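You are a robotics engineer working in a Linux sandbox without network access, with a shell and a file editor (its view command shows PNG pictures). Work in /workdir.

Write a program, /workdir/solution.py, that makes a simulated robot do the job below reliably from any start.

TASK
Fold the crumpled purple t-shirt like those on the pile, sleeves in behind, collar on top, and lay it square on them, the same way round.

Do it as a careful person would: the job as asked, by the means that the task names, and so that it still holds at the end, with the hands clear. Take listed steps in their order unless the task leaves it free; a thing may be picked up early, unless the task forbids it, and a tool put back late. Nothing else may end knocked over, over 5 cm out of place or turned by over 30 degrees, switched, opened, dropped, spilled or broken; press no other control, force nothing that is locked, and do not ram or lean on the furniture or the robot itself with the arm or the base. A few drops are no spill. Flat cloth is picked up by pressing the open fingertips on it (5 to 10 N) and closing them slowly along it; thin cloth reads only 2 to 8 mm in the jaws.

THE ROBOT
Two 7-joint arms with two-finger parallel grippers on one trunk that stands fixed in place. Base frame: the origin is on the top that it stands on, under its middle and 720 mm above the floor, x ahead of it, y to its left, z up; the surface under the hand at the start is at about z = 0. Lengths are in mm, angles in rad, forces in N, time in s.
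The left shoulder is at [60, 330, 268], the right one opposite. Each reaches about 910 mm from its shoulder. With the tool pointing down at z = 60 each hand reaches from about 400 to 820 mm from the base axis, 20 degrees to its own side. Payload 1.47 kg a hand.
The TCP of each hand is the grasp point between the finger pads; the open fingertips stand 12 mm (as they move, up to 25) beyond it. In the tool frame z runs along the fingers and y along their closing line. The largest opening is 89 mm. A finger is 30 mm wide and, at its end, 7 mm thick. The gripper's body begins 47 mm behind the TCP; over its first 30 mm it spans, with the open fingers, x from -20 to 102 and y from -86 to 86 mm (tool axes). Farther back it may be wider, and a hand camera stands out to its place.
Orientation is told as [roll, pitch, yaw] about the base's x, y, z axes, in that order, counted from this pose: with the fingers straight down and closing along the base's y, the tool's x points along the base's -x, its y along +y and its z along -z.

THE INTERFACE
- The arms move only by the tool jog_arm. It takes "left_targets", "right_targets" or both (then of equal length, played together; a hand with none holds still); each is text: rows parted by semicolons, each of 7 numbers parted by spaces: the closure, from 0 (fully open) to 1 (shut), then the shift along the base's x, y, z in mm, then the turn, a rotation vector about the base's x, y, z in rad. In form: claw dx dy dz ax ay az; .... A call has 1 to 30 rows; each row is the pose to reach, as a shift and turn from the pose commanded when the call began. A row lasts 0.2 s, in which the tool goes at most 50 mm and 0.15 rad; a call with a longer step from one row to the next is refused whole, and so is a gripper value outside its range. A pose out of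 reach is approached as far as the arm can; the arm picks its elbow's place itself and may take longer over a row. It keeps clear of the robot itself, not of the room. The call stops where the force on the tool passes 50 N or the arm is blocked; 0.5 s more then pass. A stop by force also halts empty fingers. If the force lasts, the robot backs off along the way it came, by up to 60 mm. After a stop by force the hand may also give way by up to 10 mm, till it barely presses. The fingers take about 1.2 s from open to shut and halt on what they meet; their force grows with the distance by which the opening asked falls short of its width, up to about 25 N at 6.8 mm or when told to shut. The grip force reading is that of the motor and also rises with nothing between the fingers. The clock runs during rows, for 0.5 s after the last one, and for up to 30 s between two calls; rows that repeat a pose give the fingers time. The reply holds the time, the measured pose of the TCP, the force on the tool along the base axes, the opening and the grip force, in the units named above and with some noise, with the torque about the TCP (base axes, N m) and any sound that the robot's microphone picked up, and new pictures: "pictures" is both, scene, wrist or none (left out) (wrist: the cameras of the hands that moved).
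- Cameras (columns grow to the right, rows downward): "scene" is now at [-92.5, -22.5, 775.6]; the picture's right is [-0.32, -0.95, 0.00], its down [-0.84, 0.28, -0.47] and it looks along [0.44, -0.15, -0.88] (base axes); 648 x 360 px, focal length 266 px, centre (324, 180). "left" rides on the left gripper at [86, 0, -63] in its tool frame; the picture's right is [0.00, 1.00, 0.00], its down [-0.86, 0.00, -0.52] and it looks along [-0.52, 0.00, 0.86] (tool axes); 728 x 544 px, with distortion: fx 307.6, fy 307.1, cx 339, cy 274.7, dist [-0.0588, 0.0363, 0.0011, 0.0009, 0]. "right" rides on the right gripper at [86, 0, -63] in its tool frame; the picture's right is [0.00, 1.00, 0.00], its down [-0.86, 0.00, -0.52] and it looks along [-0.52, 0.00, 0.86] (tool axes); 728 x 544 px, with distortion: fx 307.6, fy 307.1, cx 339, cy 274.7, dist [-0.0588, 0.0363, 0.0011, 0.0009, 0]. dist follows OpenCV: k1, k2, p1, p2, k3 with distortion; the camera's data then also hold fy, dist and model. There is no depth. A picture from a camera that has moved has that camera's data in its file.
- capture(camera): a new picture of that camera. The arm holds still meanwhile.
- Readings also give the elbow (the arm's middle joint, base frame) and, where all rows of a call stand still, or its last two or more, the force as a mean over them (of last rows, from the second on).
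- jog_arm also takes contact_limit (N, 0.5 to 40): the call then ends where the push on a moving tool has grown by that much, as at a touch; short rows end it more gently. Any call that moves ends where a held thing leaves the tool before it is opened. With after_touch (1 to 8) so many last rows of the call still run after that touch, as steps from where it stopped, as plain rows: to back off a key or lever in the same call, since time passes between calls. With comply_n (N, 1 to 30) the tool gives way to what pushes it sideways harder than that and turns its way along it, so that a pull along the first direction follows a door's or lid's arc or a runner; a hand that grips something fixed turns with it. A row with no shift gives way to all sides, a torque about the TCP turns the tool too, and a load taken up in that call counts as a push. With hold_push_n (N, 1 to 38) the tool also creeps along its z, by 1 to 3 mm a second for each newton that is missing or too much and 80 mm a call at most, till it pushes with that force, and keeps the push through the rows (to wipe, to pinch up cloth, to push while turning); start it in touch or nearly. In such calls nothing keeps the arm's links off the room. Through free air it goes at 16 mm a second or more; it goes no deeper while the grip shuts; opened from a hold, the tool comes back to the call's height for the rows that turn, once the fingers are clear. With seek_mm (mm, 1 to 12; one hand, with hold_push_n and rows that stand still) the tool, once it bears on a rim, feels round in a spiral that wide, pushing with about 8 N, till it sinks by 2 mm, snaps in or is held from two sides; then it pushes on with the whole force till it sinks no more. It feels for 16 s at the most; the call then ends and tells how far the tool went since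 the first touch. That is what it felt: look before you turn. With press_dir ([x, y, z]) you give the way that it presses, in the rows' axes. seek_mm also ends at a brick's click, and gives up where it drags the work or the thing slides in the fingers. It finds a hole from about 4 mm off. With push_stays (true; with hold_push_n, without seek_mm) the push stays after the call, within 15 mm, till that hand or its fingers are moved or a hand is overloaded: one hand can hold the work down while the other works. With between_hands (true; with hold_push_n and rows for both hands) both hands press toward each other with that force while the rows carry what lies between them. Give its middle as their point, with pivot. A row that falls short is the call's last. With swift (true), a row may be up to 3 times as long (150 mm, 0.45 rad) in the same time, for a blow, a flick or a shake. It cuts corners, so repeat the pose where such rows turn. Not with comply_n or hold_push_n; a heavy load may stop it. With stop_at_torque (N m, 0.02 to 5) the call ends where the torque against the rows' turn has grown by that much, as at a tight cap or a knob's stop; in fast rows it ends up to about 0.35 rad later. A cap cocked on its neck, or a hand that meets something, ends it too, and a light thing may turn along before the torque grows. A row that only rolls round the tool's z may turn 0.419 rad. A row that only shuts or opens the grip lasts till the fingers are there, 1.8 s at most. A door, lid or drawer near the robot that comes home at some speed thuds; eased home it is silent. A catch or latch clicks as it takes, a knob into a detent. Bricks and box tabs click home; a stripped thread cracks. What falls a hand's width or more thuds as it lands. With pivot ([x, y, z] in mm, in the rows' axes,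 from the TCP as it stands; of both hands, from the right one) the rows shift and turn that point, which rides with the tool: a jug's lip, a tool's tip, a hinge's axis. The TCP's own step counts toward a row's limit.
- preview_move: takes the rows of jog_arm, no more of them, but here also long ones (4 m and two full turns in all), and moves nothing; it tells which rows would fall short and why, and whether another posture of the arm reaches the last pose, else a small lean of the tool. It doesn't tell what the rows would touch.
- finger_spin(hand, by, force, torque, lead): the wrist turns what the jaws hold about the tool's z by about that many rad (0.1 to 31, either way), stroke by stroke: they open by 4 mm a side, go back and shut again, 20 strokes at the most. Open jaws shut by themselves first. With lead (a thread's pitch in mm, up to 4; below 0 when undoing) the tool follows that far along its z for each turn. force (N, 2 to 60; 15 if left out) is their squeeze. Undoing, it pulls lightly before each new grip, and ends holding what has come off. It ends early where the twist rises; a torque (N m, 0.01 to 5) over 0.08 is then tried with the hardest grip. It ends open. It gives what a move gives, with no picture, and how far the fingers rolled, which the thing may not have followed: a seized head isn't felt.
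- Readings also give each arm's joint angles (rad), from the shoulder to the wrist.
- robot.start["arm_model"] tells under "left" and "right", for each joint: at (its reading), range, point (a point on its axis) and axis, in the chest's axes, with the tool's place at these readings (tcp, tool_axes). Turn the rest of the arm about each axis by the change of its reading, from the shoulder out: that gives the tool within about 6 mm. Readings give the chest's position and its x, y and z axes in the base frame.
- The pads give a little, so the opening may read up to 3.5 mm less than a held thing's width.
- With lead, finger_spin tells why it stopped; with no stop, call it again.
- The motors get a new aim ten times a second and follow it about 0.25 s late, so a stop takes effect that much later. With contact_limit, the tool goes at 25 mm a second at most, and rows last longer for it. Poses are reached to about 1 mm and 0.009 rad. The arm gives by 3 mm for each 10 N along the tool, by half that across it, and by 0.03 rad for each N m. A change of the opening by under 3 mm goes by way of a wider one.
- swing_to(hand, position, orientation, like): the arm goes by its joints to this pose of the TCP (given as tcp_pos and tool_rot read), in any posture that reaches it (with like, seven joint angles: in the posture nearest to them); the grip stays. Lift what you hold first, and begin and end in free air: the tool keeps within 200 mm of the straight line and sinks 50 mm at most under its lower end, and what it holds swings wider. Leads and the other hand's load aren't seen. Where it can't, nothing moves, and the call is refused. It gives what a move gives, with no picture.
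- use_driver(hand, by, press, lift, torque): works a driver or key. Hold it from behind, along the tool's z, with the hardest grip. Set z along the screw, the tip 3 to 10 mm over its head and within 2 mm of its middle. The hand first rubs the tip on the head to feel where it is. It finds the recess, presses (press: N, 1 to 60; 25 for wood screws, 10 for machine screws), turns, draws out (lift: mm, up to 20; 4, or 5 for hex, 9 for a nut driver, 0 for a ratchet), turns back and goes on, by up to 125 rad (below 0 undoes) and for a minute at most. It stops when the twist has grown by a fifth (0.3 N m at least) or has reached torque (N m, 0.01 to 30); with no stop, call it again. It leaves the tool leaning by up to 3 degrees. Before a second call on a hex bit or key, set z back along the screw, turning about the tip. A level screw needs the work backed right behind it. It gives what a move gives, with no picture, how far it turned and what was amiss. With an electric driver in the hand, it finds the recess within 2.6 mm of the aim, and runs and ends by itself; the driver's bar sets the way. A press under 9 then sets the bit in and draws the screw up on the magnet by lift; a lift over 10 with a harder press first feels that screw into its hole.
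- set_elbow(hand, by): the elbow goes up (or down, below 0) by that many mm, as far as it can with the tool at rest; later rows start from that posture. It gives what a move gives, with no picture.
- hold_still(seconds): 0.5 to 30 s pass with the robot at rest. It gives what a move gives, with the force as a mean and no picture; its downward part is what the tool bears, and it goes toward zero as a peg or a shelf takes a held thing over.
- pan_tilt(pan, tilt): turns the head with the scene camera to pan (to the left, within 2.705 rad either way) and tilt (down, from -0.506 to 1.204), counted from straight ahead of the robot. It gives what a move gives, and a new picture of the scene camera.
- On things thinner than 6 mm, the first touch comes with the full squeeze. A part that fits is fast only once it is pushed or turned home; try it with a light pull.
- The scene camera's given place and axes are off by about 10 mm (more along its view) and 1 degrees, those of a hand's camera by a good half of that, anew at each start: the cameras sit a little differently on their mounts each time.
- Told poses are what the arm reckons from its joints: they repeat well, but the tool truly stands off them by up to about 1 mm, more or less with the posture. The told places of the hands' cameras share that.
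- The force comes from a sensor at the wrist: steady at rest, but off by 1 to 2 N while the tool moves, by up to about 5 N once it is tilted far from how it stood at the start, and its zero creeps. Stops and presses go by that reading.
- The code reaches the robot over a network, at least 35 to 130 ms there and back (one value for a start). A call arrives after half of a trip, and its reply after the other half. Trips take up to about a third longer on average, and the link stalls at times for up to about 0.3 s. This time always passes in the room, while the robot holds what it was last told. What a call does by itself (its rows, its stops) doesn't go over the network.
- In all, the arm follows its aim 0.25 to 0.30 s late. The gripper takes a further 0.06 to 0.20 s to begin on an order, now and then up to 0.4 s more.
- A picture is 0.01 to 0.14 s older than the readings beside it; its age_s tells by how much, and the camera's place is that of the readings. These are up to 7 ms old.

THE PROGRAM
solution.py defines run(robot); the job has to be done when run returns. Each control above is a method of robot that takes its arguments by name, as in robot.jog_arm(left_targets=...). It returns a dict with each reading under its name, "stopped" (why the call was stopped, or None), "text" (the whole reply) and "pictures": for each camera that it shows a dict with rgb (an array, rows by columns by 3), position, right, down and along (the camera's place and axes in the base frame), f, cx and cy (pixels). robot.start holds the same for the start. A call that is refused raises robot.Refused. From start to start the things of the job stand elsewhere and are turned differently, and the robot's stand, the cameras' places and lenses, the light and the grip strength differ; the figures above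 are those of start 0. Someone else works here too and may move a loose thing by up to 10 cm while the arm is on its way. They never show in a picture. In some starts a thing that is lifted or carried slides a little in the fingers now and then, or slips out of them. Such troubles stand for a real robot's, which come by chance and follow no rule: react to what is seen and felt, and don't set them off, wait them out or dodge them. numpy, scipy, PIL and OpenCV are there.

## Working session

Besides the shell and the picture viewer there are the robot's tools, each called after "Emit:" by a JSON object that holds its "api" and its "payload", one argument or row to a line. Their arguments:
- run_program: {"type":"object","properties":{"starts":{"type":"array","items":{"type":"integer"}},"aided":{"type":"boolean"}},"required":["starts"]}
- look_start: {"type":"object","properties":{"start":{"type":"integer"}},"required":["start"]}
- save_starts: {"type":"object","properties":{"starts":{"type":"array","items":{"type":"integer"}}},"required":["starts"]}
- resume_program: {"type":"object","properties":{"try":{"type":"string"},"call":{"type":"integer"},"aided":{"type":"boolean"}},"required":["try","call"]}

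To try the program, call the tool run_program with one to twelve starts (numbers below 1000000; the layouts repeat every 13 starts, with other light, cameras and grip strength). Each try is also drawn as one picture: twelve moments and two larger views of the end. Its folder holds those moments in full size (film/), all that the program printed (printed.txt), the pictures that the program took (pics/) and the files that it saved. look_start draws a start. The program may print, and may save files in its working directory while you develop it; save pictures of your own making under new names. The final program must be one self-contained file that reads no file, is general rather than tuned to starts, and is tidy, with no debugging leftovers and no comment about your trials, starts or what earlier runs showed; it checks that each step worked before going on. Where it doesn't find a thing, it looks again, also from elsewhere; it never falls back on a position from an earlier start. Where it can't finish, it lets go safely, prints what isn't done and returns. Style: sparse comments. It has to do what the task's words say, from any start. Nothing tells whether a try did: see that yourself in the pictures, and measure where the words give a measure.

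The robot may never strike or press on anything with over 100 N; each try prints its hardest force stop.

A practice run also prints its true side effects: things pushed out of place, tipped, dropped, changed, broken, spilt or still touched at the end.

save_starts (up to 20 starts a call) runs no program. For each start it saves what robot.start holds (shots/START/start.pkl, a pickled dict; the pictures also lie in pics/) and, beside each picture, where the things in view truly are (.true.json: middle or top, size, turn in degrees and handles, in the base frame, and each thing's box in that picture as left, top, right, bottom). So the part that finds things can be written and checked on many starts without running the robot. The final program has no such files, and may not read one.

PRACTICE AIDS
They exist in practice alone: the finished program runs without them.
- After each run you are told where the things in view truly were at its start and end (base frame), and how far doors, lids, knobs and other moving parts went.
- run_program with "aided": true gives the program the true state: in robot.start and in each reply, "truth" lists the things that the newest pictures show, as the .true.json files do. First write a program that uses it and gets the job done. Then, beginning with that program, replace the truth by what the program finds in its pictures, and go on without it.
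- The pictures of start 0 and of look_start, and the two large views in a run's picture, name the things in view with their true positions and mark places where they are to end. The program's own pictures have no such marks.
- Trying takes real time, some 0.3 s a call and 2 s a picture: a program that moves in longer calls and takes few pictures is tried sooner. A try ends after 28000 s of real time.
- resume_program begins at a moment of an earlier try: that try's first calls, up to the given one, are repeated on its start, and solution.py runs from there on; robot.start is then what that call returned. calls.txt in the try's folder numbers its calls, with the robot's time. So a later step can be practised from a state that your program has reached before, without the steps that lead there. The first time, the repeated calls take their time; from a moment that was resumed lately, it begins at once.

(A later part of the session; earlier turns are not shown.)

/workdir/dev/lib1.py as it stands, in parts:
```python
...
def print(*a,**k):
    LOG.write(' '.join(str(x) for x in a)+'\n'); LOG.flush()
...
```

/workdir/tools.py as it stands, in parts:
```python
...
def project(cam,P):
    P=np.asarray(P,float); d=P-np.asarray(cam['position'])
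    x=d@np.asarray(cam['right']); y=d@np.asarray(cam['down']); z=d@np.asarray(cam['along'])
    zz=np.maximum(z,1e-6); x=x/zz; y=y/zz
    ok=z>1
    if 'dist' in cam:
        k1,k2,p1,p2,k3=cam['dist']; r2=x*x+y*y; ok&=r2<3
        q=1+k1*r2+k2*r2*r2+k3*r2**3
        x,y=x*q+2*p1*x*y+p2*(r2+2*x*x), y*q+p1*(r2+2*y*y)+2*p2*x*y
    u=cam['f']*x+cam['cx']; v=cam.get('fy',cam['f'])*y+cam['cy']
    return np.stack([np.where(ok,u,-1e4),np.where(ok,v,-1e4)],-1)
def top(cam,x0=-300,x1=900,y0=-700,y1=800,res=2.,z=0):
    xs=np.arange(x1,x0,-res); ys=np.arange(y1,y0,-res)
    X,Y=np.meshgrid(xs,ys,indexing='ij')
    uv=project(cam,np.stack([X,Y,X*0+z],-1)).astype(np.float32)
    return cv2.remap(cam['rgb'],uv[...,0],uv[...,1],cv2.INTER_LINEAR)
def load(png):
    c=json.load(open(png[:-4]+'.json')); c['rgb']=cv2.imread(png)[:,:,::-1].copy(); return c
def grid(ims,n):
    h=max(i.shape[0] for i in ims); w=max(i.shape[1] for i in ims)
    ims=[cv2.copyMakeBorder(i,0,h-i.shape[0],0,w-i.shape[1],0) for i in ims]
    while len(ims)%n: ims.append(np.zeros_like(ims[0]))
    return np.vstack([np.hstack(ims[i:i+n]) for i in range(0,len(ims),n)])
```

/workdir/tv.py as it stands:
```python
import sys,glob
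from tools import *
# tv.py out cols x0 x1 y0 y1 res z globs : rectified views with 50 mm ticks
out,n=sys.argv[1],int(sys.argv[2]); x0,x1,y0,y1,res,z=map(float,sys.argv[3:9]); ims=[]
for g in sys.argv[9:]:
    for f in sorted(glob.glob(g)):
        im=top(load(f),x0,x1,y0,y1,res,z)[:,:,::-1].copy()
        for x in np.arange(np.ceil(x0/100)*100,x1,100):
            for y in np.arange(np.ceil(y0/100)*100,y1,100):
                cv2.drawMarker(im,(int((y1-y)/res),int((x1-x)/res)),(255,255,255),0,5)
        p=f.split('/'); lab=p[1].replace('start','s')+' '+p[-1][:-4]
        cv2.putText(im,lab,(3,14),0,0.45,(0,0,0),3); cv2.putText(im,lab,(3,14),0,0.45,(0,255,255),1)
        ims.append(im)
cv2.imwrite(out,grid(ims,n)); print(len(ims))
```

Emit:
{"api": "run_program", "payload": {
  "starts": [12,25,38,51,64,77,90,103,116],
  "aided": true
}}

```text
start 12: the program ran to its end; ended at 177 s after 53 calls; force stops 0; side effects: none; picture: runs/010_start12/film.png
truly, at the start (base frame, mm): purple t-shirt middle [249.0, -276.0, 24.0], its own corners (two of the hem, then the upper outer ends) [[307.0, -238.0, 1.0], [285.0, -251.0, 2.0], [200.0, -247.0, 1.0], [362.0, -344.0, 1.0]], the middle of its top edge [227.0, -339.0, 2.0], 21% lying open; folded purple t-shirt middle [555.0, -299.0, 31.0], turned 91.0 degrees; folded purple t-shirt middle [558.0, -303.0, 10.0], turned 89.0 degrees
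truly, at the end (base frame, mm): purple t-shirt middle [390.0, 123.0, 17.0], its own corners (two of the hem, then the upper outer ends) [[290.0, 50.0, 2.0], [293.0, 180.0, 2.0], [366.0, 159.0, 1.0], [363.0, 34.0, 1.0]], the middle of its top edge [334.0, 126.0, 10.0], 27% lying open; folded purple t-shirt middle [555.0, -299.0, 31.0], turned 91.0 degrees; folded purple t-shirt middle [558.0, -303.0, 10.0], turned 89.0 degrees

start 25: the program ran to its end; ended at 132 s after 38 calls; force stops 0; side effects: none; picture: runs/010_start25/film.png
truly, at the start (base frame, mm): purple t-shirt middle [249.0, -276.0, 24.0], its own corners (two of the hem, then the upper outer ends) [[307.0, -238.0, 1.0], [285.0, -251.0, 2.0], [200.0, -247.0, 1.0], [362.0, -344.0, 1.0]], the middle of its top edge [227.0, -339.0, 2.0], 21% lying open; folded purple t-shirt middle [555.0, -299.0, 31.0], turned 91.0 degrees; folded purple t-shirt middle [558.0, -303.0, 10.0], turned 89.0 degrees
truly, at the end (base frame, mm): purple t-shirt middle [407.0, 75.0, 23.0], its own corners (two of the hem, then the upper outer ends) [[314.0, 34.0, 2.0], [342.0, 74.0, 9.0], [400.0, 43.0, 27.0], [410.0, 104.0, 1.0]], the middle of its top edge [327.0, 55.0, 15.0], 20% lying open; folded purple t-shirt middle [555.0, -299.0, 31.0], turned 91.0 degrees; folded purple t-shirt middle [558.0, -303.0, 10.0], turned 89.0 degrees

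start 38: the program ran to its end; ended at 139 s after 38 calls; force stops 0; side effects: none; picture: runs/010_start38/film.png
truly, at the start (base frame, mm): purple t-shirt middle [249.0, -276.0, 24.0], its own corners (two of the hem, then the upper outer ends) [[307.0, -238.0, 1.0], [285.0, -251.0, 2.0], [200.0, -247.0, 1.0], [362.0, -344.0, 1.0]], the middle of its top edge [227.0, -339.0, 2.0], 21% lying open; folded purple t-shirt middle [555.0, -299.0, 31.0], turned 91.0 degrees; folded purple t-shirt middle [558.0, -303.0, 10.0], turned 89.0 degrees
truly, at the end (base frame, mm): purple t-shirt middle [446.0, 66.0, 20.0], its own corners (two of the hem, then the upper outer ends) [[347.0, 36.0, 2.0], [462.0, 72.0, 21.0], [479.0, 62.0, 27.0], [448.0, 74.0, 1.0]], the middle of its top edge [384.0, 34.0, 19.0], 21% lying open; folded purple t-shirt middle [555.0, -299.0, 31.0], turned 91.0 degrees; folded purple t-shirt middle [558.0, -303.0, 10.0], turned 89.0 degrees

start 51: the program ran to its end; ended at 142 s after 41 calls; force stops 0; side effects: none; picture: runs/010_start51/film.png
truly, at the start (base frame, mm): purple t-shirt middle [249.0, -276.0, 24.0], its own corners (two of the hem, then the upper outer ends) [[307.0, -238.0, 1.0], [285.0, -251.0, 2.0], [200.0, -247.0, 1.0], [362.0, -344.0, 1.0]], the middle of its top edge [227.0, -339.0, 2.0], 21% lying open; folded purple t-shirt middle [555.0, -299.0, 31.0], turned 91.0 degrees; folded purple t-shirt middle [558.0, -303.0, 10.0], turned 89.0 degrees
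truly, at the end (base frame, mm): purple t-shirt middle [416.0, 84.0, 15.0], its own corners (two of the hem, then the upper outer ends) [[317.0, 74.0, 1.0], [327.0, 130.0, 1.0], [385.0, 64.0, 16.0], [432.0, 115.0, 3.0]], the middle of its top edge [307.0, 80.0, 16.0], 27% lying open; folded purple t-shirt middle [555.0, -299.0, 31.0], turned 91.0 degrees; folded purple t-shirt middle [558.0, -303.0, 10.0], turned 89.0 degrees

start 64: the program ran to its end; ended at 146 s after 41 calls; force stops 0; side effects: none; picture: runs/010_start64/film.png
truly, at the start (base frame, mm): purple t-shirt middle [249.0, -276.0, 24.0], its own corners (two of the hem, then the upper outer ends) [[307.0, -238.0, 1.0], [285.0, -251.0, 2.0], [200.0, -247.0, 1.0], [362.0, -344.0, 1.0]], the middle of its top edge [227.0, -339.0, 2.0], 21% lying open; folded purple t-shirt middle [555.0, -299.0, 31.0], turned 91.0 degrees; folded purple t-shirt middle [558.0, -303.0, 10.0], turned 89.0 degrees
truly, at the end (base frame, mm): purple t-shirt middle [413.0, 83.0, 15.0], its own corners (two of the hem, then the upper outer ends) [[309.0, 13.0, 2.0], [345.0, 94.0, 8.0], [362.0, 42.0, 16.0], [414.0, 93.0, 1.0]], the middle of its top edge [300.0, 81.0, 2.0], 27% lying open; folded purple t-shirt middle [555.0, -299.0, 31.0], turned 91.0 degrees; folded purple t-shirt middle [558.0, -303.0, 10.0], turned 89.0 degrees

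start 77: the program ran to its end; ended at 267 s after 75 calls; force stops 0; side effects: none; picture: runs/010_start77/film.png
truly, at the start (base frame, mm): purple t-shirt middle [249.0, -276.0, 24.0], its own corners (two of the hem, then the upper outer ends) [[307.0, -238.0, 1.0], [285.0, -251.0, 2.0], [200.0, -247.0, 1.0], [362.0, -344.0, 1.0]], the middle of its top edge [227.0, -339.0, 2.0], 21% lying open; folded purple t-shirt middle [555.0, -299.0, 31.0], turned 91.0 degrees; folded purple t-shirt middle [558.0, -303.0, 10.0], turned 89.0 degrees
truly, at the end (base frame, mm): purple t-shirt middle [332.0, 148.0, 20.0], its own corners (two of the hem, then the upper outer ends) [[237.0, 116.0, 17.0], [259.0, 180.0, 4.0], [327.0, 221.0, 1.0], [303.0, 31.0, 1.0]], the middle of its top edge [278.0, 141.0, 2.0], 25% lying open; folded purple t-shirt middle [555.0, -299.0, 31.0], turned 91.0 degrees; folded purple t-shirt middle [558.0, -303.0, 10.0], turned 89.0 degrees

start 90: the program ran to its end; ended at 248 s after 75 calls; force stops 0; side effects: none; picture: runs/010_start90/film.png
truly, at the start (base frame, mm): purple t-shirt middle [249.0, -276.0, 24.0], its own corners (two of the hem, then the upper outer ends) [[307.0, -238.0, 1.0], [285.0, -251.0, 2.0], [200.0, -247.0, 1.0], [362.0, -344.0, 1.0]], the middle of its top edge [227.0, -339.0, 2.0], 21% lying open; folded purple t-shirt middle [555.0, -299.0, 31.0], turned 91.0 degrees; folded purple t-shirt middle [558.0, -303.0, 10.0], turned 89.0 degrees
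truly, at the end (base frame, mm): purple t-shirt middle [332.0, 159.0, 20.0], its own corners (two of the hem, then the upper outer ends) [[282.0, 109.0, 2.0], [274.0, 170.0, 29.0], [326.0, 218.0, 20.0], [309.0, 42.0, 1.0]], the middle of its top edge [242.0, 178.0, 2.0], 24% lying open; folded purple t-shirt middle [555.0, -299.0, 31.0], turned 91.0 degrees; folded purple t-shirt middle [558.0, -303.0, 10.0], turned 89.0 degrees

start 103: the program ran to its end; ended at 139 s after 36 calls; force stops 0; side effects: none; picture: runs/010_start103/film.png
truly, at the start (base frame, mm): purple t-shirt middle [249.0, -276.0, 24.0], its own corners (two of the hem, then the upper outer ends) [[307.0, -238.0, 1.0], [285.0, -251.0, 2.0], [200.0, -247.0, 1.0], [362.0, -344.0, 1.0]], the middle of its top edge [227.0, -339.0, 2.0], 21% lying open; folded purple t-shirt middle [555.0, -299.0, 31.0], turned 91.0 degrees; folded purple t-shirt middle [558.0, -303.0, 10.0], turned 89.0 degrees
truly, at the end (base frame, mm): purple t-shirt middle [489.0, 90.0, 6.0], its own corners (two of the hem, then the upper outer ends) [[233.0, -28.0, 3.0], [254.0, 181.0, 17.0], [588.0, 136.0, 28.0], [583.0, -86.0, 5.0]], the middle of its top edge [705.0, 103.0, 2.0], 69% lying open; folded purple t-shirt middle [555.0, -299.0, 31.0], turned 91.0 degrees; folded purple t-shirt middle [558.0, -303.0, 10.0], turned 89.0 degrees

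start 116: the program ran to its end; ended at 246 s after 75 calls; force stops 0; side effects: none; picture: runs/010_start116/film.png
truly, at the start (base frame, mm): purple t-shirt middle [249.0, -276.0, 24.0], its own corners (two of the hem, then the upper outer ends) [[307.0, -238.0, 1.0], [285.0, -251.0, 2.0], [200.0, -247.0, 1.0], [362.0, -344.0, 1.0]], the middle of its top edge [227.0, -339.0, 2.0], 21% lying open; folded purple t-shirt middle [555.0, -299.0, 31.0], turned 91.0 degrees; folded purple t-shirt middle [558.0, -303.0, 10.0], turned 89.0 degrees
truly, at the end (base frame, mm): purple t-shirt middle [371.0, 169.0, 21.0], its own corners (two of the hem, then the upper outer ends) [[292.0, 36.0, 14.0], [264.0, 175.0, 16.0], [411.0, 190.0, 37.0], [402.0, 169.0, 36.0]], the middle of its top edge [278.0, 172.0, 24.0], 22% lying open; folded purple t-shirt middle [555.0, -299.0, 31.0], turned 91.0 degrees; folded purple t-shirt middle [558.0, -303.0, 10.0], turned 89.0 degrees
```

```bash
cd /workdir; python tv.py v/m.png 7 160 740 -200 400 2.2 5 'runs/010_start12/[bdf]_*left.png' 'runs/010_start[235][581]/[bdf]_*left.png' 'runs/010_start64/[bdf]_*left.png'; python tv.py v/m2.png 5 160 740 -200 400 2.0 5 'runs/010_start[79]?/[bcdf]_*left.png' 'runs/010_start1??/[bcdf]_*left.png';  for d in runs/010_*; do echo == $d; grep '^#\|!!\|Refused\|>>' $d/log.txt | sed -n '15,$p' | awk '/^#/{s=$10"/"$18; if(s!=p && s !~ /g[3-8][0-9]\./)printf "%s:%s ", $1, s; p=s; next}{print substr($0,1,150)}'; echo; done
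```

```text
11
16
== runs/010_start103
#20:g3.6/g3.6 #21:g3.6/g2.4 #33:g3.6/g4.0    >> right hand out of reach, approached as far as the arm can: row 2 (row 2: the arm would meet the other arm; short by 4.0 mm and 0.0 rad)
   !! short right [ 320.8 -217.3  303.5] [1.1, 0.29, 0.07, 1.82, -0.02, 1.02, -1.91]
    print('   !! short',h,base[h][0],s.q(h).round(2).tolist()); raise Short

== runs/010_start116
#20:g3.2/g3.2 #33:g0.0/g4.4 #46:g1.5/g2.4 #47:g1.2/g2.4 #57:g4.8/g0.9 #58:g2.7/g0.0 
== runs/010_start12
#20:g3.2/g3.9 #21:g3.2/g3.7 #33:g6.4/g7.1 #34:g6.0/g7.1 #35:g5.3/g7.1 
== runs/010_start25
#20:g3.7/g3.7 #21:g3.3/g3.7 
== runs/010_start38
#20:g3.6/g4.0 #21:g3.6/g3.6 
== runs/010_start51
#20:g3.5/g4.5 #21:g3.1/g3.5 #33:g3.8/g7.3 #34:g3.8/g6.6 
== runs/010_start64
#20:g3.7/g4.8 #21:g3.7/g2.2 #33:g6.3/g7.0 #34:g5.9/g7.0 #35:g5.9/g6.7 
== runs/010_start77
#20:g3.5/g3.5 #21:g3.5/g3.1 #33:g0.0/g3.8 #46:g0.0/g3.8 #57:g3.5/g2.8 #58:g3.1/g2.4 
== runs/010_start90
#20:g4.0/g4.0 #21:g3.6/g3.6 #33:g4.4/g4.4 #46:g4.4/g2.0 #57:g4.0/g4.0 #58:g4.0/g3.6 
```

View /workdir/v/m.png

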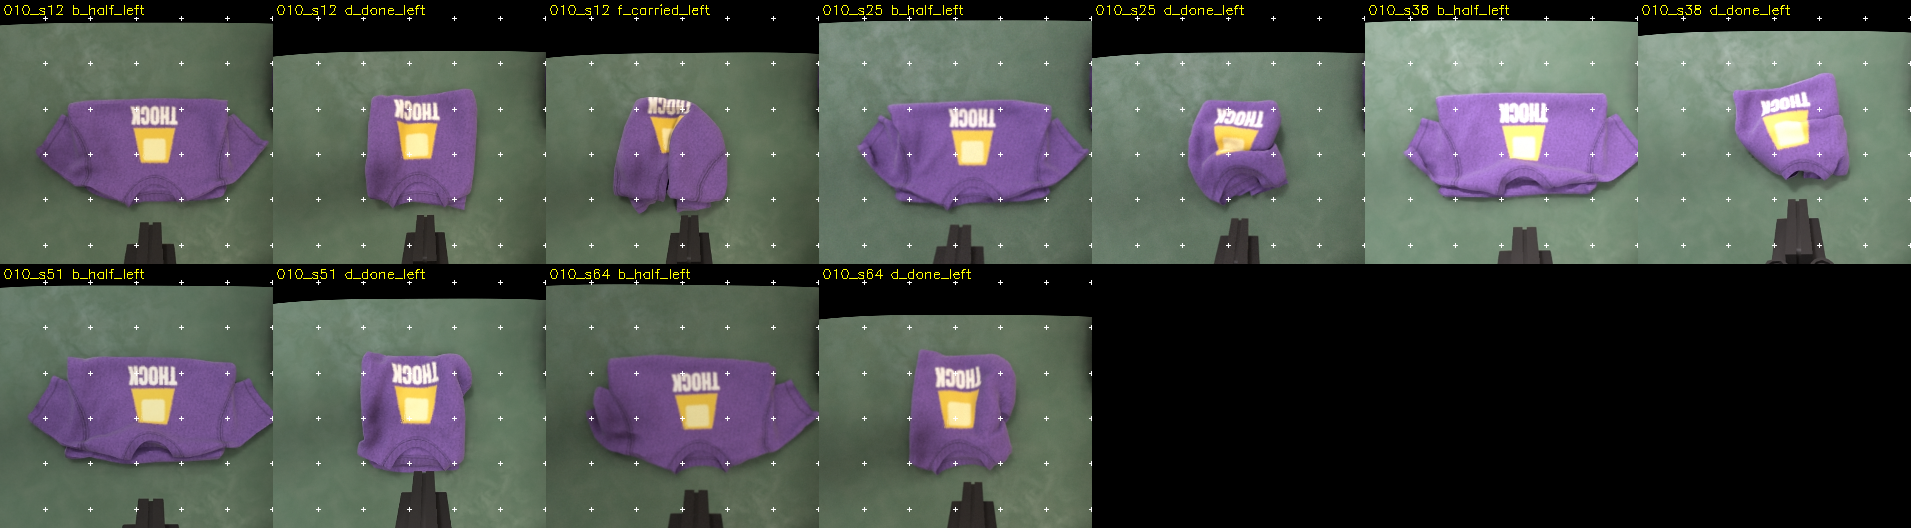

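View /workdir/v/m2.png

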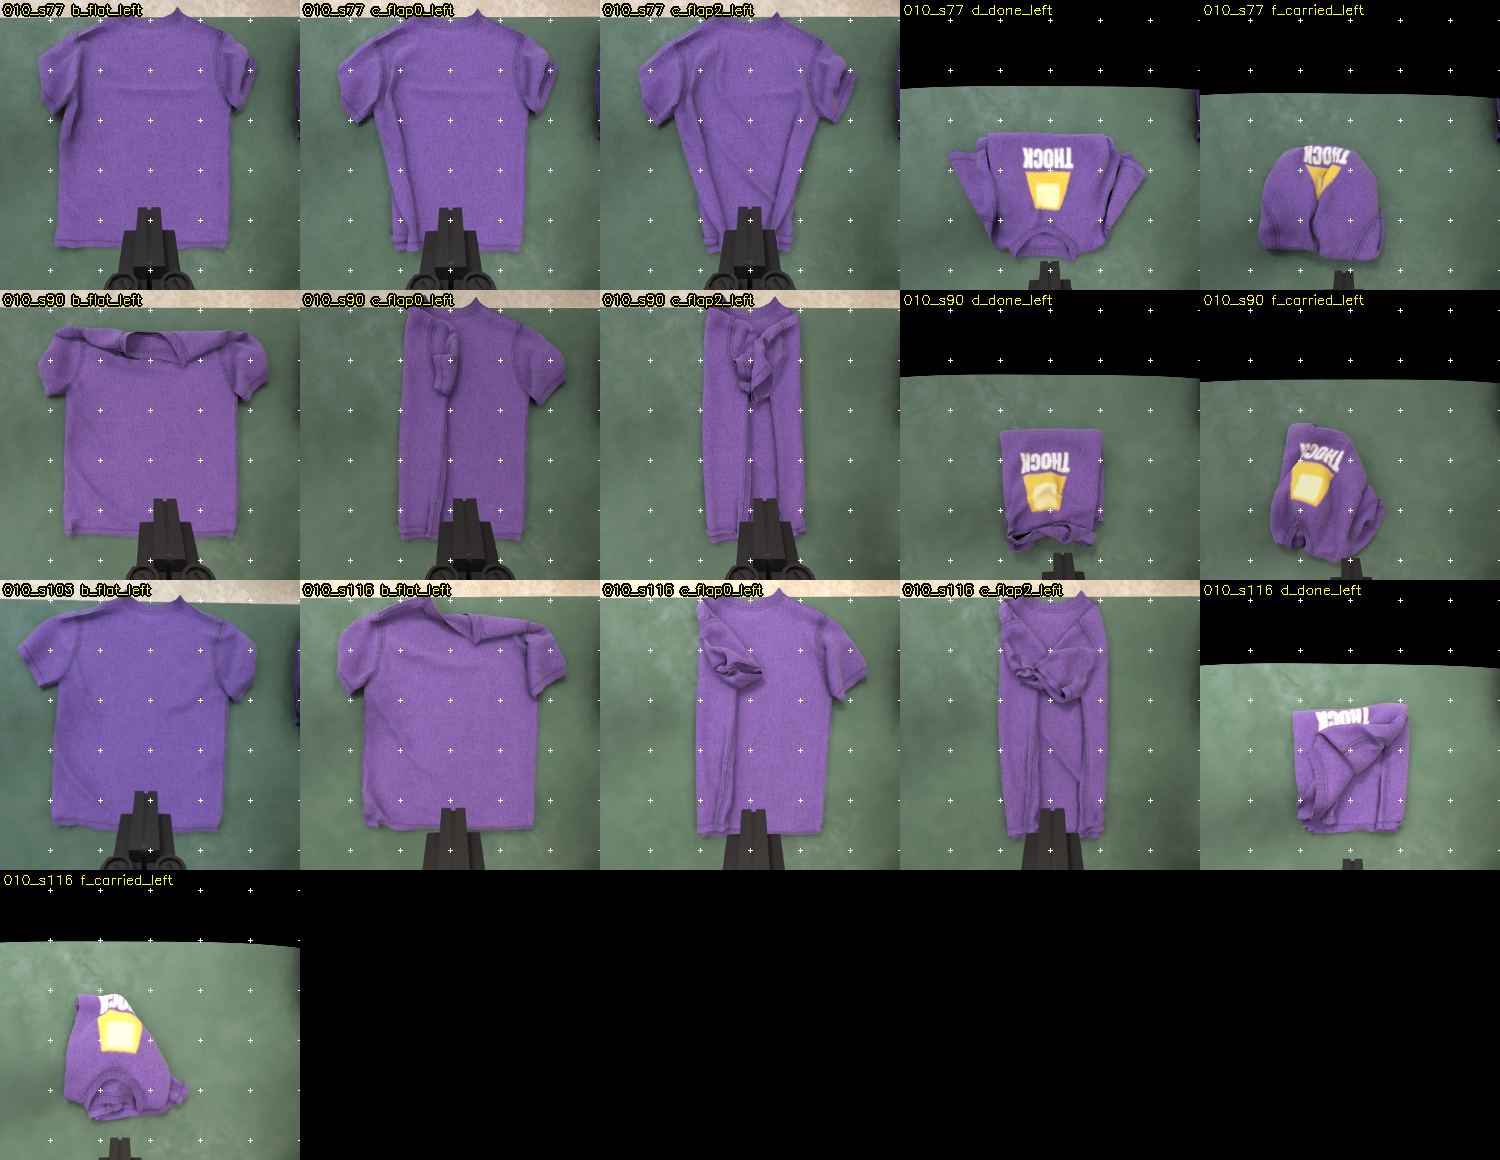

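```bash
cd /workdir; ls runs/003_start1 runs/004_start4 | head -60; python tv.py v/m.png 2 200 600 50 450 0.7 41 'shots/1/pics/000_scene.png' 'shots/1/pics/000_left.png' ; ls shots/1 shots/1/pics
```

```text
runs/003_start1:
calls.txt
film
film.png
pics
printed.txt
solution.py

runs/004_start4:
calls.txt
film
film.png
pics
printed.txt
solution.py
2
shots/1:
pics
start.pkl

shots/1/pics:
000_left.json
000_left.png
000_left.true.json
000_right.json
000_right.png
000_right.true.json
000_scene.json
000_scene.png
000_scene.true.json
```

```bash
cd /workdir; python - <<'E'
import cv2
a=cv2.imread('runs/010_start12/film.png'); print(a.shape)
import glob; print(sorted(glob.glob('runs/010_start12/film/*')))
E
```

```text
(1000, 1280, 3)
['runs/010_start12/film/00_0s.png', 'runs/010_start12/film/01_14s.png', 'runs/010_start12/film/02_29s.png', 'runs/010_start12/film/03_45s.png', 'runs/010_start12/film/04_61s.png', 'runs/010_start12/film/05_73s.png', 'runs/010_start12/film/06_103s.png', 'runs/010_start12/film/07_117s.png', 'runs/010_start12/film/08_128s.png', 'runs/010_start12/film/09_144s.png', 'runs/010_start12/film/10_164s.png', 'runs/010_start12/film/11_177s.png']
```

View /workdir/runs/010_start12/film.png

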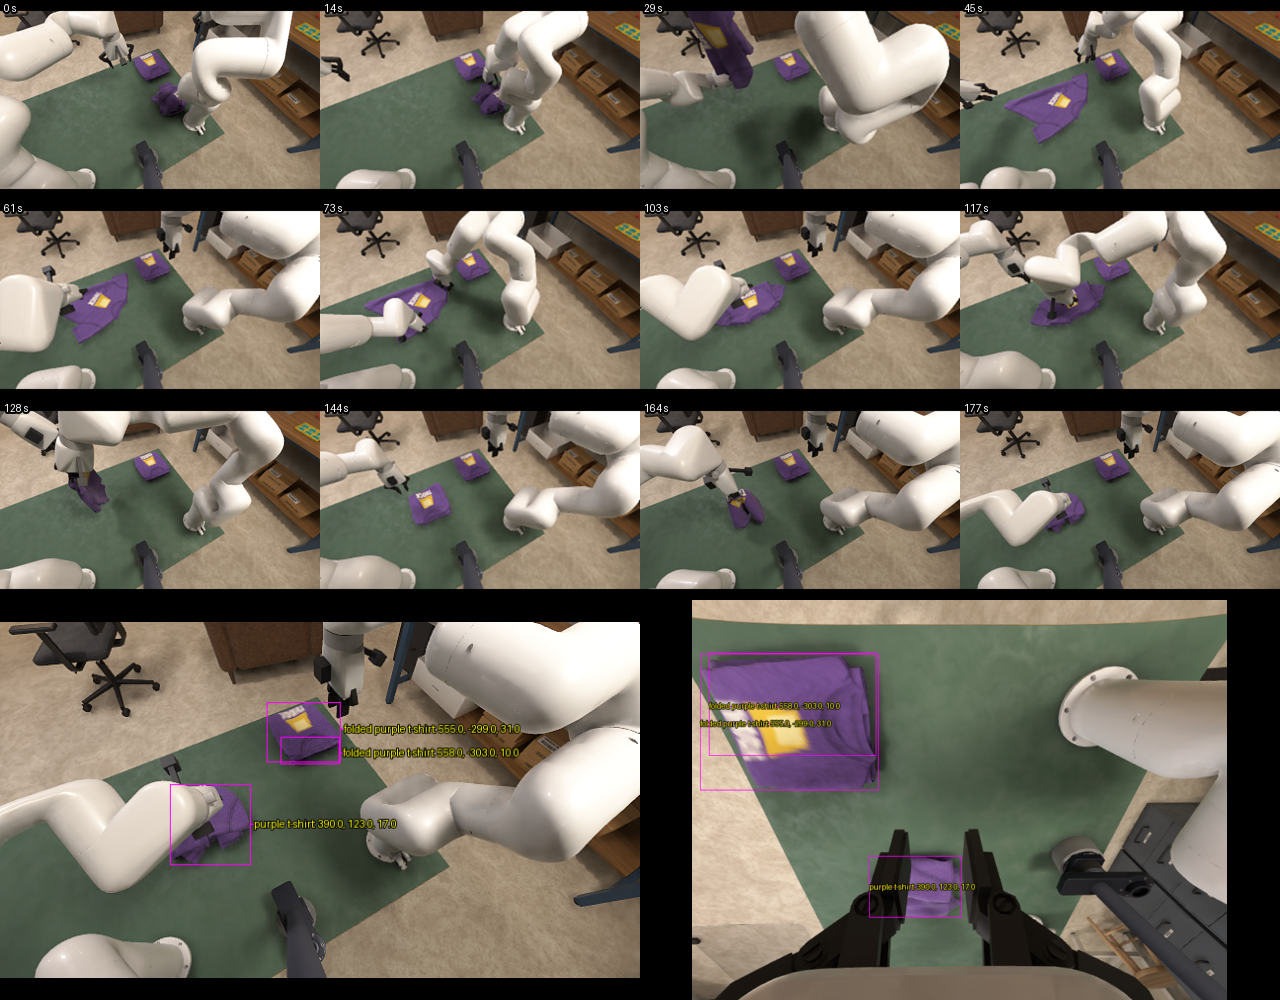

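View /workdir/v/m.png

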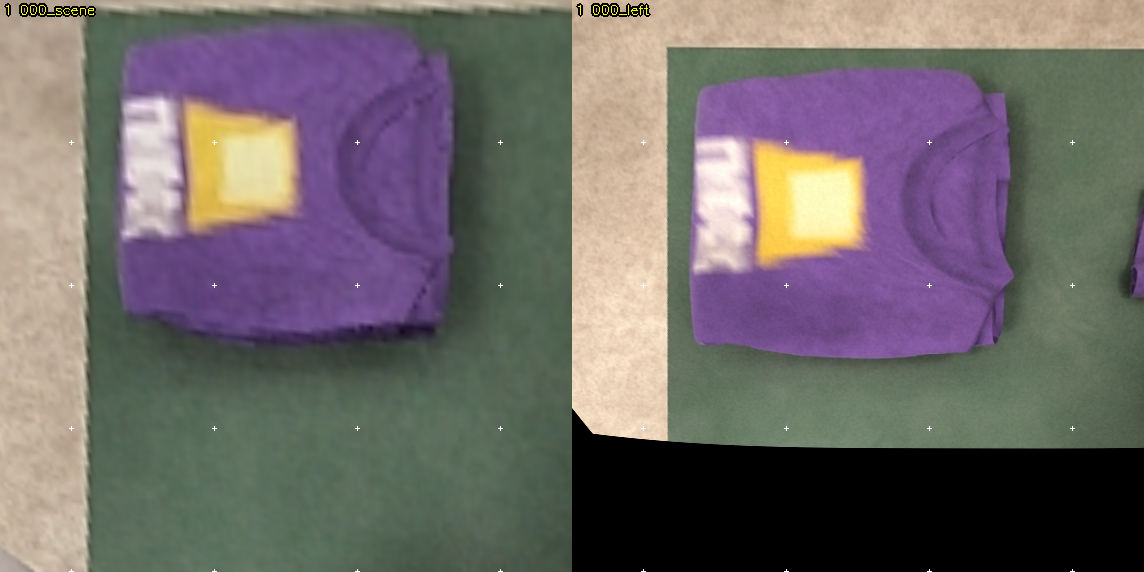

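```bash
cd /workdir; cat > /tmp/c.py <<'E'
import sys,glob; sys.path.insert(0,'/workdir')
from tools import *
fs=sorted(glob.glob('shots/*/pics/000_*.png'))+sorted(glob.glob('runs/01*/[a-f]_*.png'))+sorted(glob.glob('runs/009*/[a-f]_*.png'))
H=np.zeros((400,400))
for f in fs:
    im=cv2.GaussianBlur(cv2.imread(f),(0,0),1).astype(float)+6
    a=np.log(im[...,2]/im[...,1]); b=np.log(im[...,0]/im[...,1])
    h,_,_=np.histogram2d(a.ravel(),b.ravel(),400,[[-1,1],[-1.3,1.2]]); H+=h
H=np.log(H+1); im=cv2.applyColorMap((H/H.max()*255).astype(np.uint8),cv2.COLORMAP_TURBO); im=cv2.resize(im,None,fx=2,fy=2)
for v in np.arange(-1,1.01,0.25):
    y=int((v+1)*400); x=int((v+1.3)/2.5*800)
    cv2.line(im,(0,y),(800,y),(90,90,90)); cv2.line(im,(x,0),(x,800),(90,90,90)); cv2.putText(im,f'a{v}',(0,y),0,0.4,(255,255,255)); cv2.putText(im,f'b{v}',(x,790),0,0.4,(255,255,255))
cv2.imwrite('v/m.png',im)
E
python /tmp/c.py
```

```text
(no output)
```

View /workdir/v/m.png

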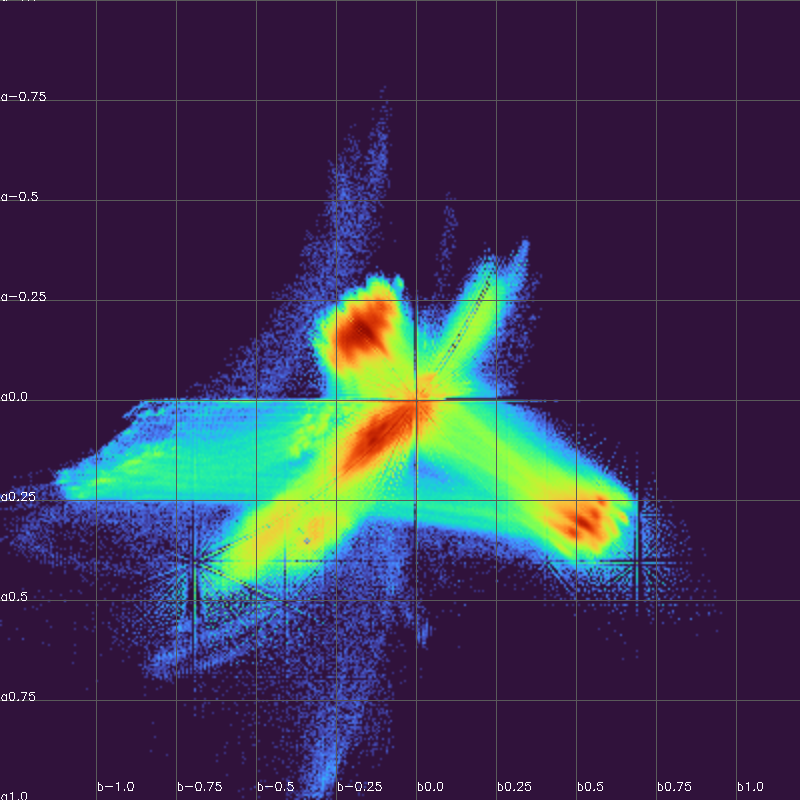

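```bash
cd /workdir; cat > dev/see.py <<'E'
RES, X0, Y0, NX, NY = 2.0, -400.0, -900.0, 700, 950
OTHER, PURPLE, GREEN, YELLOW, PALE, DARK = range(1, 7)
SHOULDER = [(0, -17), (30, -13), (56, 0), (148, -39)]
SLEEVE = [(148, -39), (267, -117), (212, -209), (180, -199)]
SIDE = [(180, -215), (172, -467), (0, -467)]
KEYCAP = -143


def perp(a):
    return np.array([-a[1], a[0]])


def heading(angle):
    return np.stack([np.cos(angle), np.sin(angle)], -1)


def project(pic, points):
    d = points - np.asarray(pic['position'])
    z = d @ np.asarray(pic['along'])
    x, y = (d @ np.asarray(pic[k]) / np.maximum(z, 1e-3) for k in ('right', 'down'))
    k1, k2, p1, p2, _ = pic.get('dist', [0] * 5)
    r2 = np.minimum(x * x + y * y, 9)
    q = 1 + k1 * r2 + k2 * r2 * r2
    u = pic['f'] * (x * q + 2 * p1 * x * y + p2 * (r2 + 2 * x * x)) + pic['cx']
    v = pic.get('fy', pic['f']) * (y * q + p1 * (r2 + 2 * y * y) + 2 * p2 * x * y) + pic['cy']
    return np.where((z > 1)[..., None], np.stack([u, v], -1), -1e4)


def colours(pic):
    rgb = cv2.GaussianBlur(pic['rgb'], (0, 0), 0.8).astype(np.float32) + 6
    a, b = np.log(rgb[..., 0] / rgb[..., 1]), np.log(rgb[..., 2] / rgb[..., 1])
    out = np.full(a.shape, OTHER, np.uint8)
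    out[rgb.max(2) < 75] = DARK
    out[rgb.min(2) > 130] = PALE
    out[(b < -0.2) & (a > -0.03) & (a < -0.4 * b) & (rgb[..., 0] > 140)] = YELLOW
    out[(a < -0.04) & (b < -0.02) & (a + b < -0.15)] = GREEN
    out[(a > 0.06) & (b > 0.18)] = PURPLE
    return out


def disc(mm):
    n = 2 * int(mm / RES) + 1
    return cv2.getStructuringElement(cv2.MORPH_ELLIPSE, (n, n))


def cells(mask):
    return np.argwhere(mask) * RES + [X0, Y0]


def sample(field, points):
    i = np.clip(np.rint((points[..., 0] - X0) / RES).astype(int), 0, NX - 1)
    j = np.clip(np.rint((points[..., 1] - Y0) / RES).astype(int), 0, NY - 1)
    return field[i, j]


GRID = cells(np.ones((NX, NY))).reshape(NX, NY, 2)


def from_above(pic, z):
    """Colour classes of a picture, laid out on the level z; 0 where it shows nothing."""
    uv = project(pic, np.dstack([GRID, np.full((NX, NY), z)])).astype(np.float32)
    return cv2.remap(colours(pic), uv[..., 0], uv[..., 1], cv2.INTER_NEAREST)


def cloth_in(view):
    purple = cv2.morphologyEx((view == PURPLE).astype(np.uint8), cv2.MORPH_OPEN, disc(2))
    return (cv2.morphologyEx(purple, cv2.MORPH_CLOSE, disc(60)) & (view != GREEN) & (view != DARK) & (view > 0) | purple) > 0


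class Pose:
    """A place on the table: s runs across the shirt, l toward its collar."""

    def __init__(self, at, angle):
        self.at, self.angle = np.asarray(at, float), angle
        self.l = heading(angle)
        self.s = -perp(self.l)

    def __call__(self, s, l):
        return self.at + np.multiply.outer(s, self.s) + np.multiply.outer(l, self.l)

    def local(self, points):
        return (points - self.at) @ np.stack([self.s, self.l], 1)


def outline(*parts):
    """Points, outward normals and weights along the right half's polylines and their mirror images."""
    rows = []
    for line, weight in parts:
        for a, b in zip(np.array(line[:-1], float), np.array(line[1:], float)):
            n = int(np.linalg.norm(b - a) / 12) + 1
            rows += [[*(a + (b - a) * (i + 0.5) / n), *perp(unit(b - a)), weight] for i in range(n)]
    return np.vstack([rows, np.array(rows) * [-1, 1, -1, 1, 1]])


def match(field, shape, guess, span, turn):
    """The pose near the guess at which the shape lies best on the edges of the field, and how well."""
    at, angle = guess.at, guess.angle
    for step, span, turn in ((8.0, span, turn), (2.0, 10, 0.07)):
        soft = cv2.GaussianBlur(field, (0, 0), 0.6 * step / RES + 0.5)
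        shifts = np.arange(-span, span + 0.1, step)
        ats = at + np.stack(np.meshgrid(shifts, shifts), -1).reshape(-1, 1, 2)
        best = -9
        for a in angle + np.arange(-turn, turn + 1e-6, step / 150):
            inside, outside = (Pose((0, 0), a)(*(shape[:, :2] + k * (step + 3) * shape[:, 2:4]).T) for k in (-1, 1))
            score = (sample(soft, ats + inside) - sample(soft, ats + outside)) @ shape[:, 4] / shape[:, 4].sum() / 2
            if score.max() > best:
                best, found = score.max(), (ats[score.argmax(), 0], a)
        at, angle = found
    return Pose(at, angle), best


def edge_field(view, cloth):
    return np.where(cloth, 1, np.where((view == 0) | (view == DARK), 0, -1)).astype(np.float32)


def piece_at(mask, point):
    n, labels, stats, middles = cv2.connectedComponentsWithStats(mask.astype(np.uint8))
    big = [i for i in range(1, n) if stats[i, 4] * RES ** 2 > 6000]
    if not big:
        return None
    return labels == min(big, key=lambda i: np.linalg.norm(middles[i][::-1] * RES + [X0, Y0] - point))


def far_edge(points, across):
    """Greatest l of the points (s, l) in each band about the given s."""
    return np.array([points[np.abs(points[:, 0] - s) < 4, 1].max(initial=-1e3) for s in across])


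def half_frame(view, cloth, guess):
    """Pose of a shirt folded across with its print up, and the l of that fold."""
    key = np.mean(cells(piece_small(cloth & (view == YELLOW))), 0)
    pose = Pose(key - guess.l * KEYCAP, guess.angle)
    for _ in range(2):
        across = np.r_[-140:-60:10, 70:150:10]
        l = -far_edge(pose.local(cells(cloth)) * [1, -1], across)
        ok = np.abs(l - np.median(l)) < 40
        slope, fold = np.polyfit(across[ok], l[ok], 1)
        angle = pose.angle + np.arctan(slope)
        pose = Pose(key - heading(angle) * KEYCAP, angle)
    return pose, fold


def piece_small(mask):
    mask = cv2.morphologyEx(cv2.morphologyEx(mask.astype(np.uint8), cv2.MORPH_OPEN, disc(4)), cv2.MORPH_CLOSE, disc(30))
    n, labels, stats, _ = cv2.connectedComponentsWithStats(mask)
    return labels == 1 + np.argmax(stats[1:, 4]) if n > 1 else labels > 0
E
cat > tsee.py <<'E'
import numpy as np, cv2, glob, time
from tools import load, grid, top
def unit(a): a=np.asarray(a,float); return a/np.linalg.norm(a)
exec(open('dev/see.py').read())
PAL=np.array([[0,0,0],[90,90,90],[160,60,120],[60,110,60],[0,220,240],[230,230,230],[30,30,30]],np.uint8)
def draw(pic,z,pts,box=(160,740,-200,450),res=1.6,view=None):
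    im=top(pic,*box,res,z)[:,:,::-1].copy()
    if view is not None:
        xs=np.arange(box[1],box[0],-res); ys=np.arange(box[3],box[2],-res); im=PAL[sample(view,np.stack(np.meshgrid(xs,ys,indexing='ij'),-1))]
    for p in pts: cv2.circle(im,(int((box[3]-p[1])/res),int((box[1]-p[0])/res)),1,(0,255,255),-1)
    return im
if __name__=='__main__':
    ims=[]
    for f in sorted(glob.glob('runs/010*/a_diag_left.png'))[:4]+sorted(glob.glob('runs/010*/b_*left.png')):
        t=time.time(); p=load(f); v=from_above(p,5); c=piece_at(cloth_in(v),(400,100))
        if 'half' in f:
            P,fold=half_frame(v,c,Pose((0,0),np.pi)); sh=outline((SHOULDER,1),([(172,fold),(0,fold)],1)); sc=fold
        else:
            sh=outline((SHOULDER,2),(SLEEVE[:2],1),(SIDE[:2],.3)) if 'diag' in f else outline((SHOULDER,1),(SIDE,1))
            P,sc=match(edge_field(v,cloth_in(v)),sh,Pose((320,0),3.8) if 'diag' in f else Pose((700,95),0),60,0.4)
        print(f,P.at.round(),round(np.degrees(P.angle),1),round(sc,2),round(time.time()-t,2))
        ims.append(draw(p,5,P(*sh[:,:2].T),view=v if len(ims)%3==1 else None))
    cv2.imwrite('v/m.png',grid(ims,5))
E
python tsee.py
```

```text
runs/010_start103/a_diag_left.png [318.  20.] 219.1 0.6 0.31
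runs/010_start116/a_diag_left.png [328.   8.] 220.6 0.71 0.25
runs/010_start12/a_diag_left.png [334.  18.] 219.1 0.68 0.25
runs/010_start25/a_diag_left.png [326.  16.] 219.1 0.68 0.25
runs/010_start103/b_flat_left.png [708.  99.] -3.2 0.58 0.25
runs/010_start116/b_flat_left.png [712.  97.] -1.0 0.63 0.27
runs/010_start12/b_half_left.png [281.  59.] 180.8 -240.78 0.19
runs/010_start25/b_half_left.png [275.  61.] 181.1 -240.24 0.17
runs/010_start38/b_half_left.png [293.  50.] 180.2 -241.39 0.18
runs/010_start51/b_half_left.png [288.  69.] 178.0 -244.39 0.2
runs/010_start64/b_half_left.png [276.  76.] 176.9 -257.94 0.19
runs/010_start77/b_flat_left.png [714. 115.] -0.2 0.53 0.25
runs/010_start90/b_flat_left.png [716.  93.] -1.0 0.49 0.25
```

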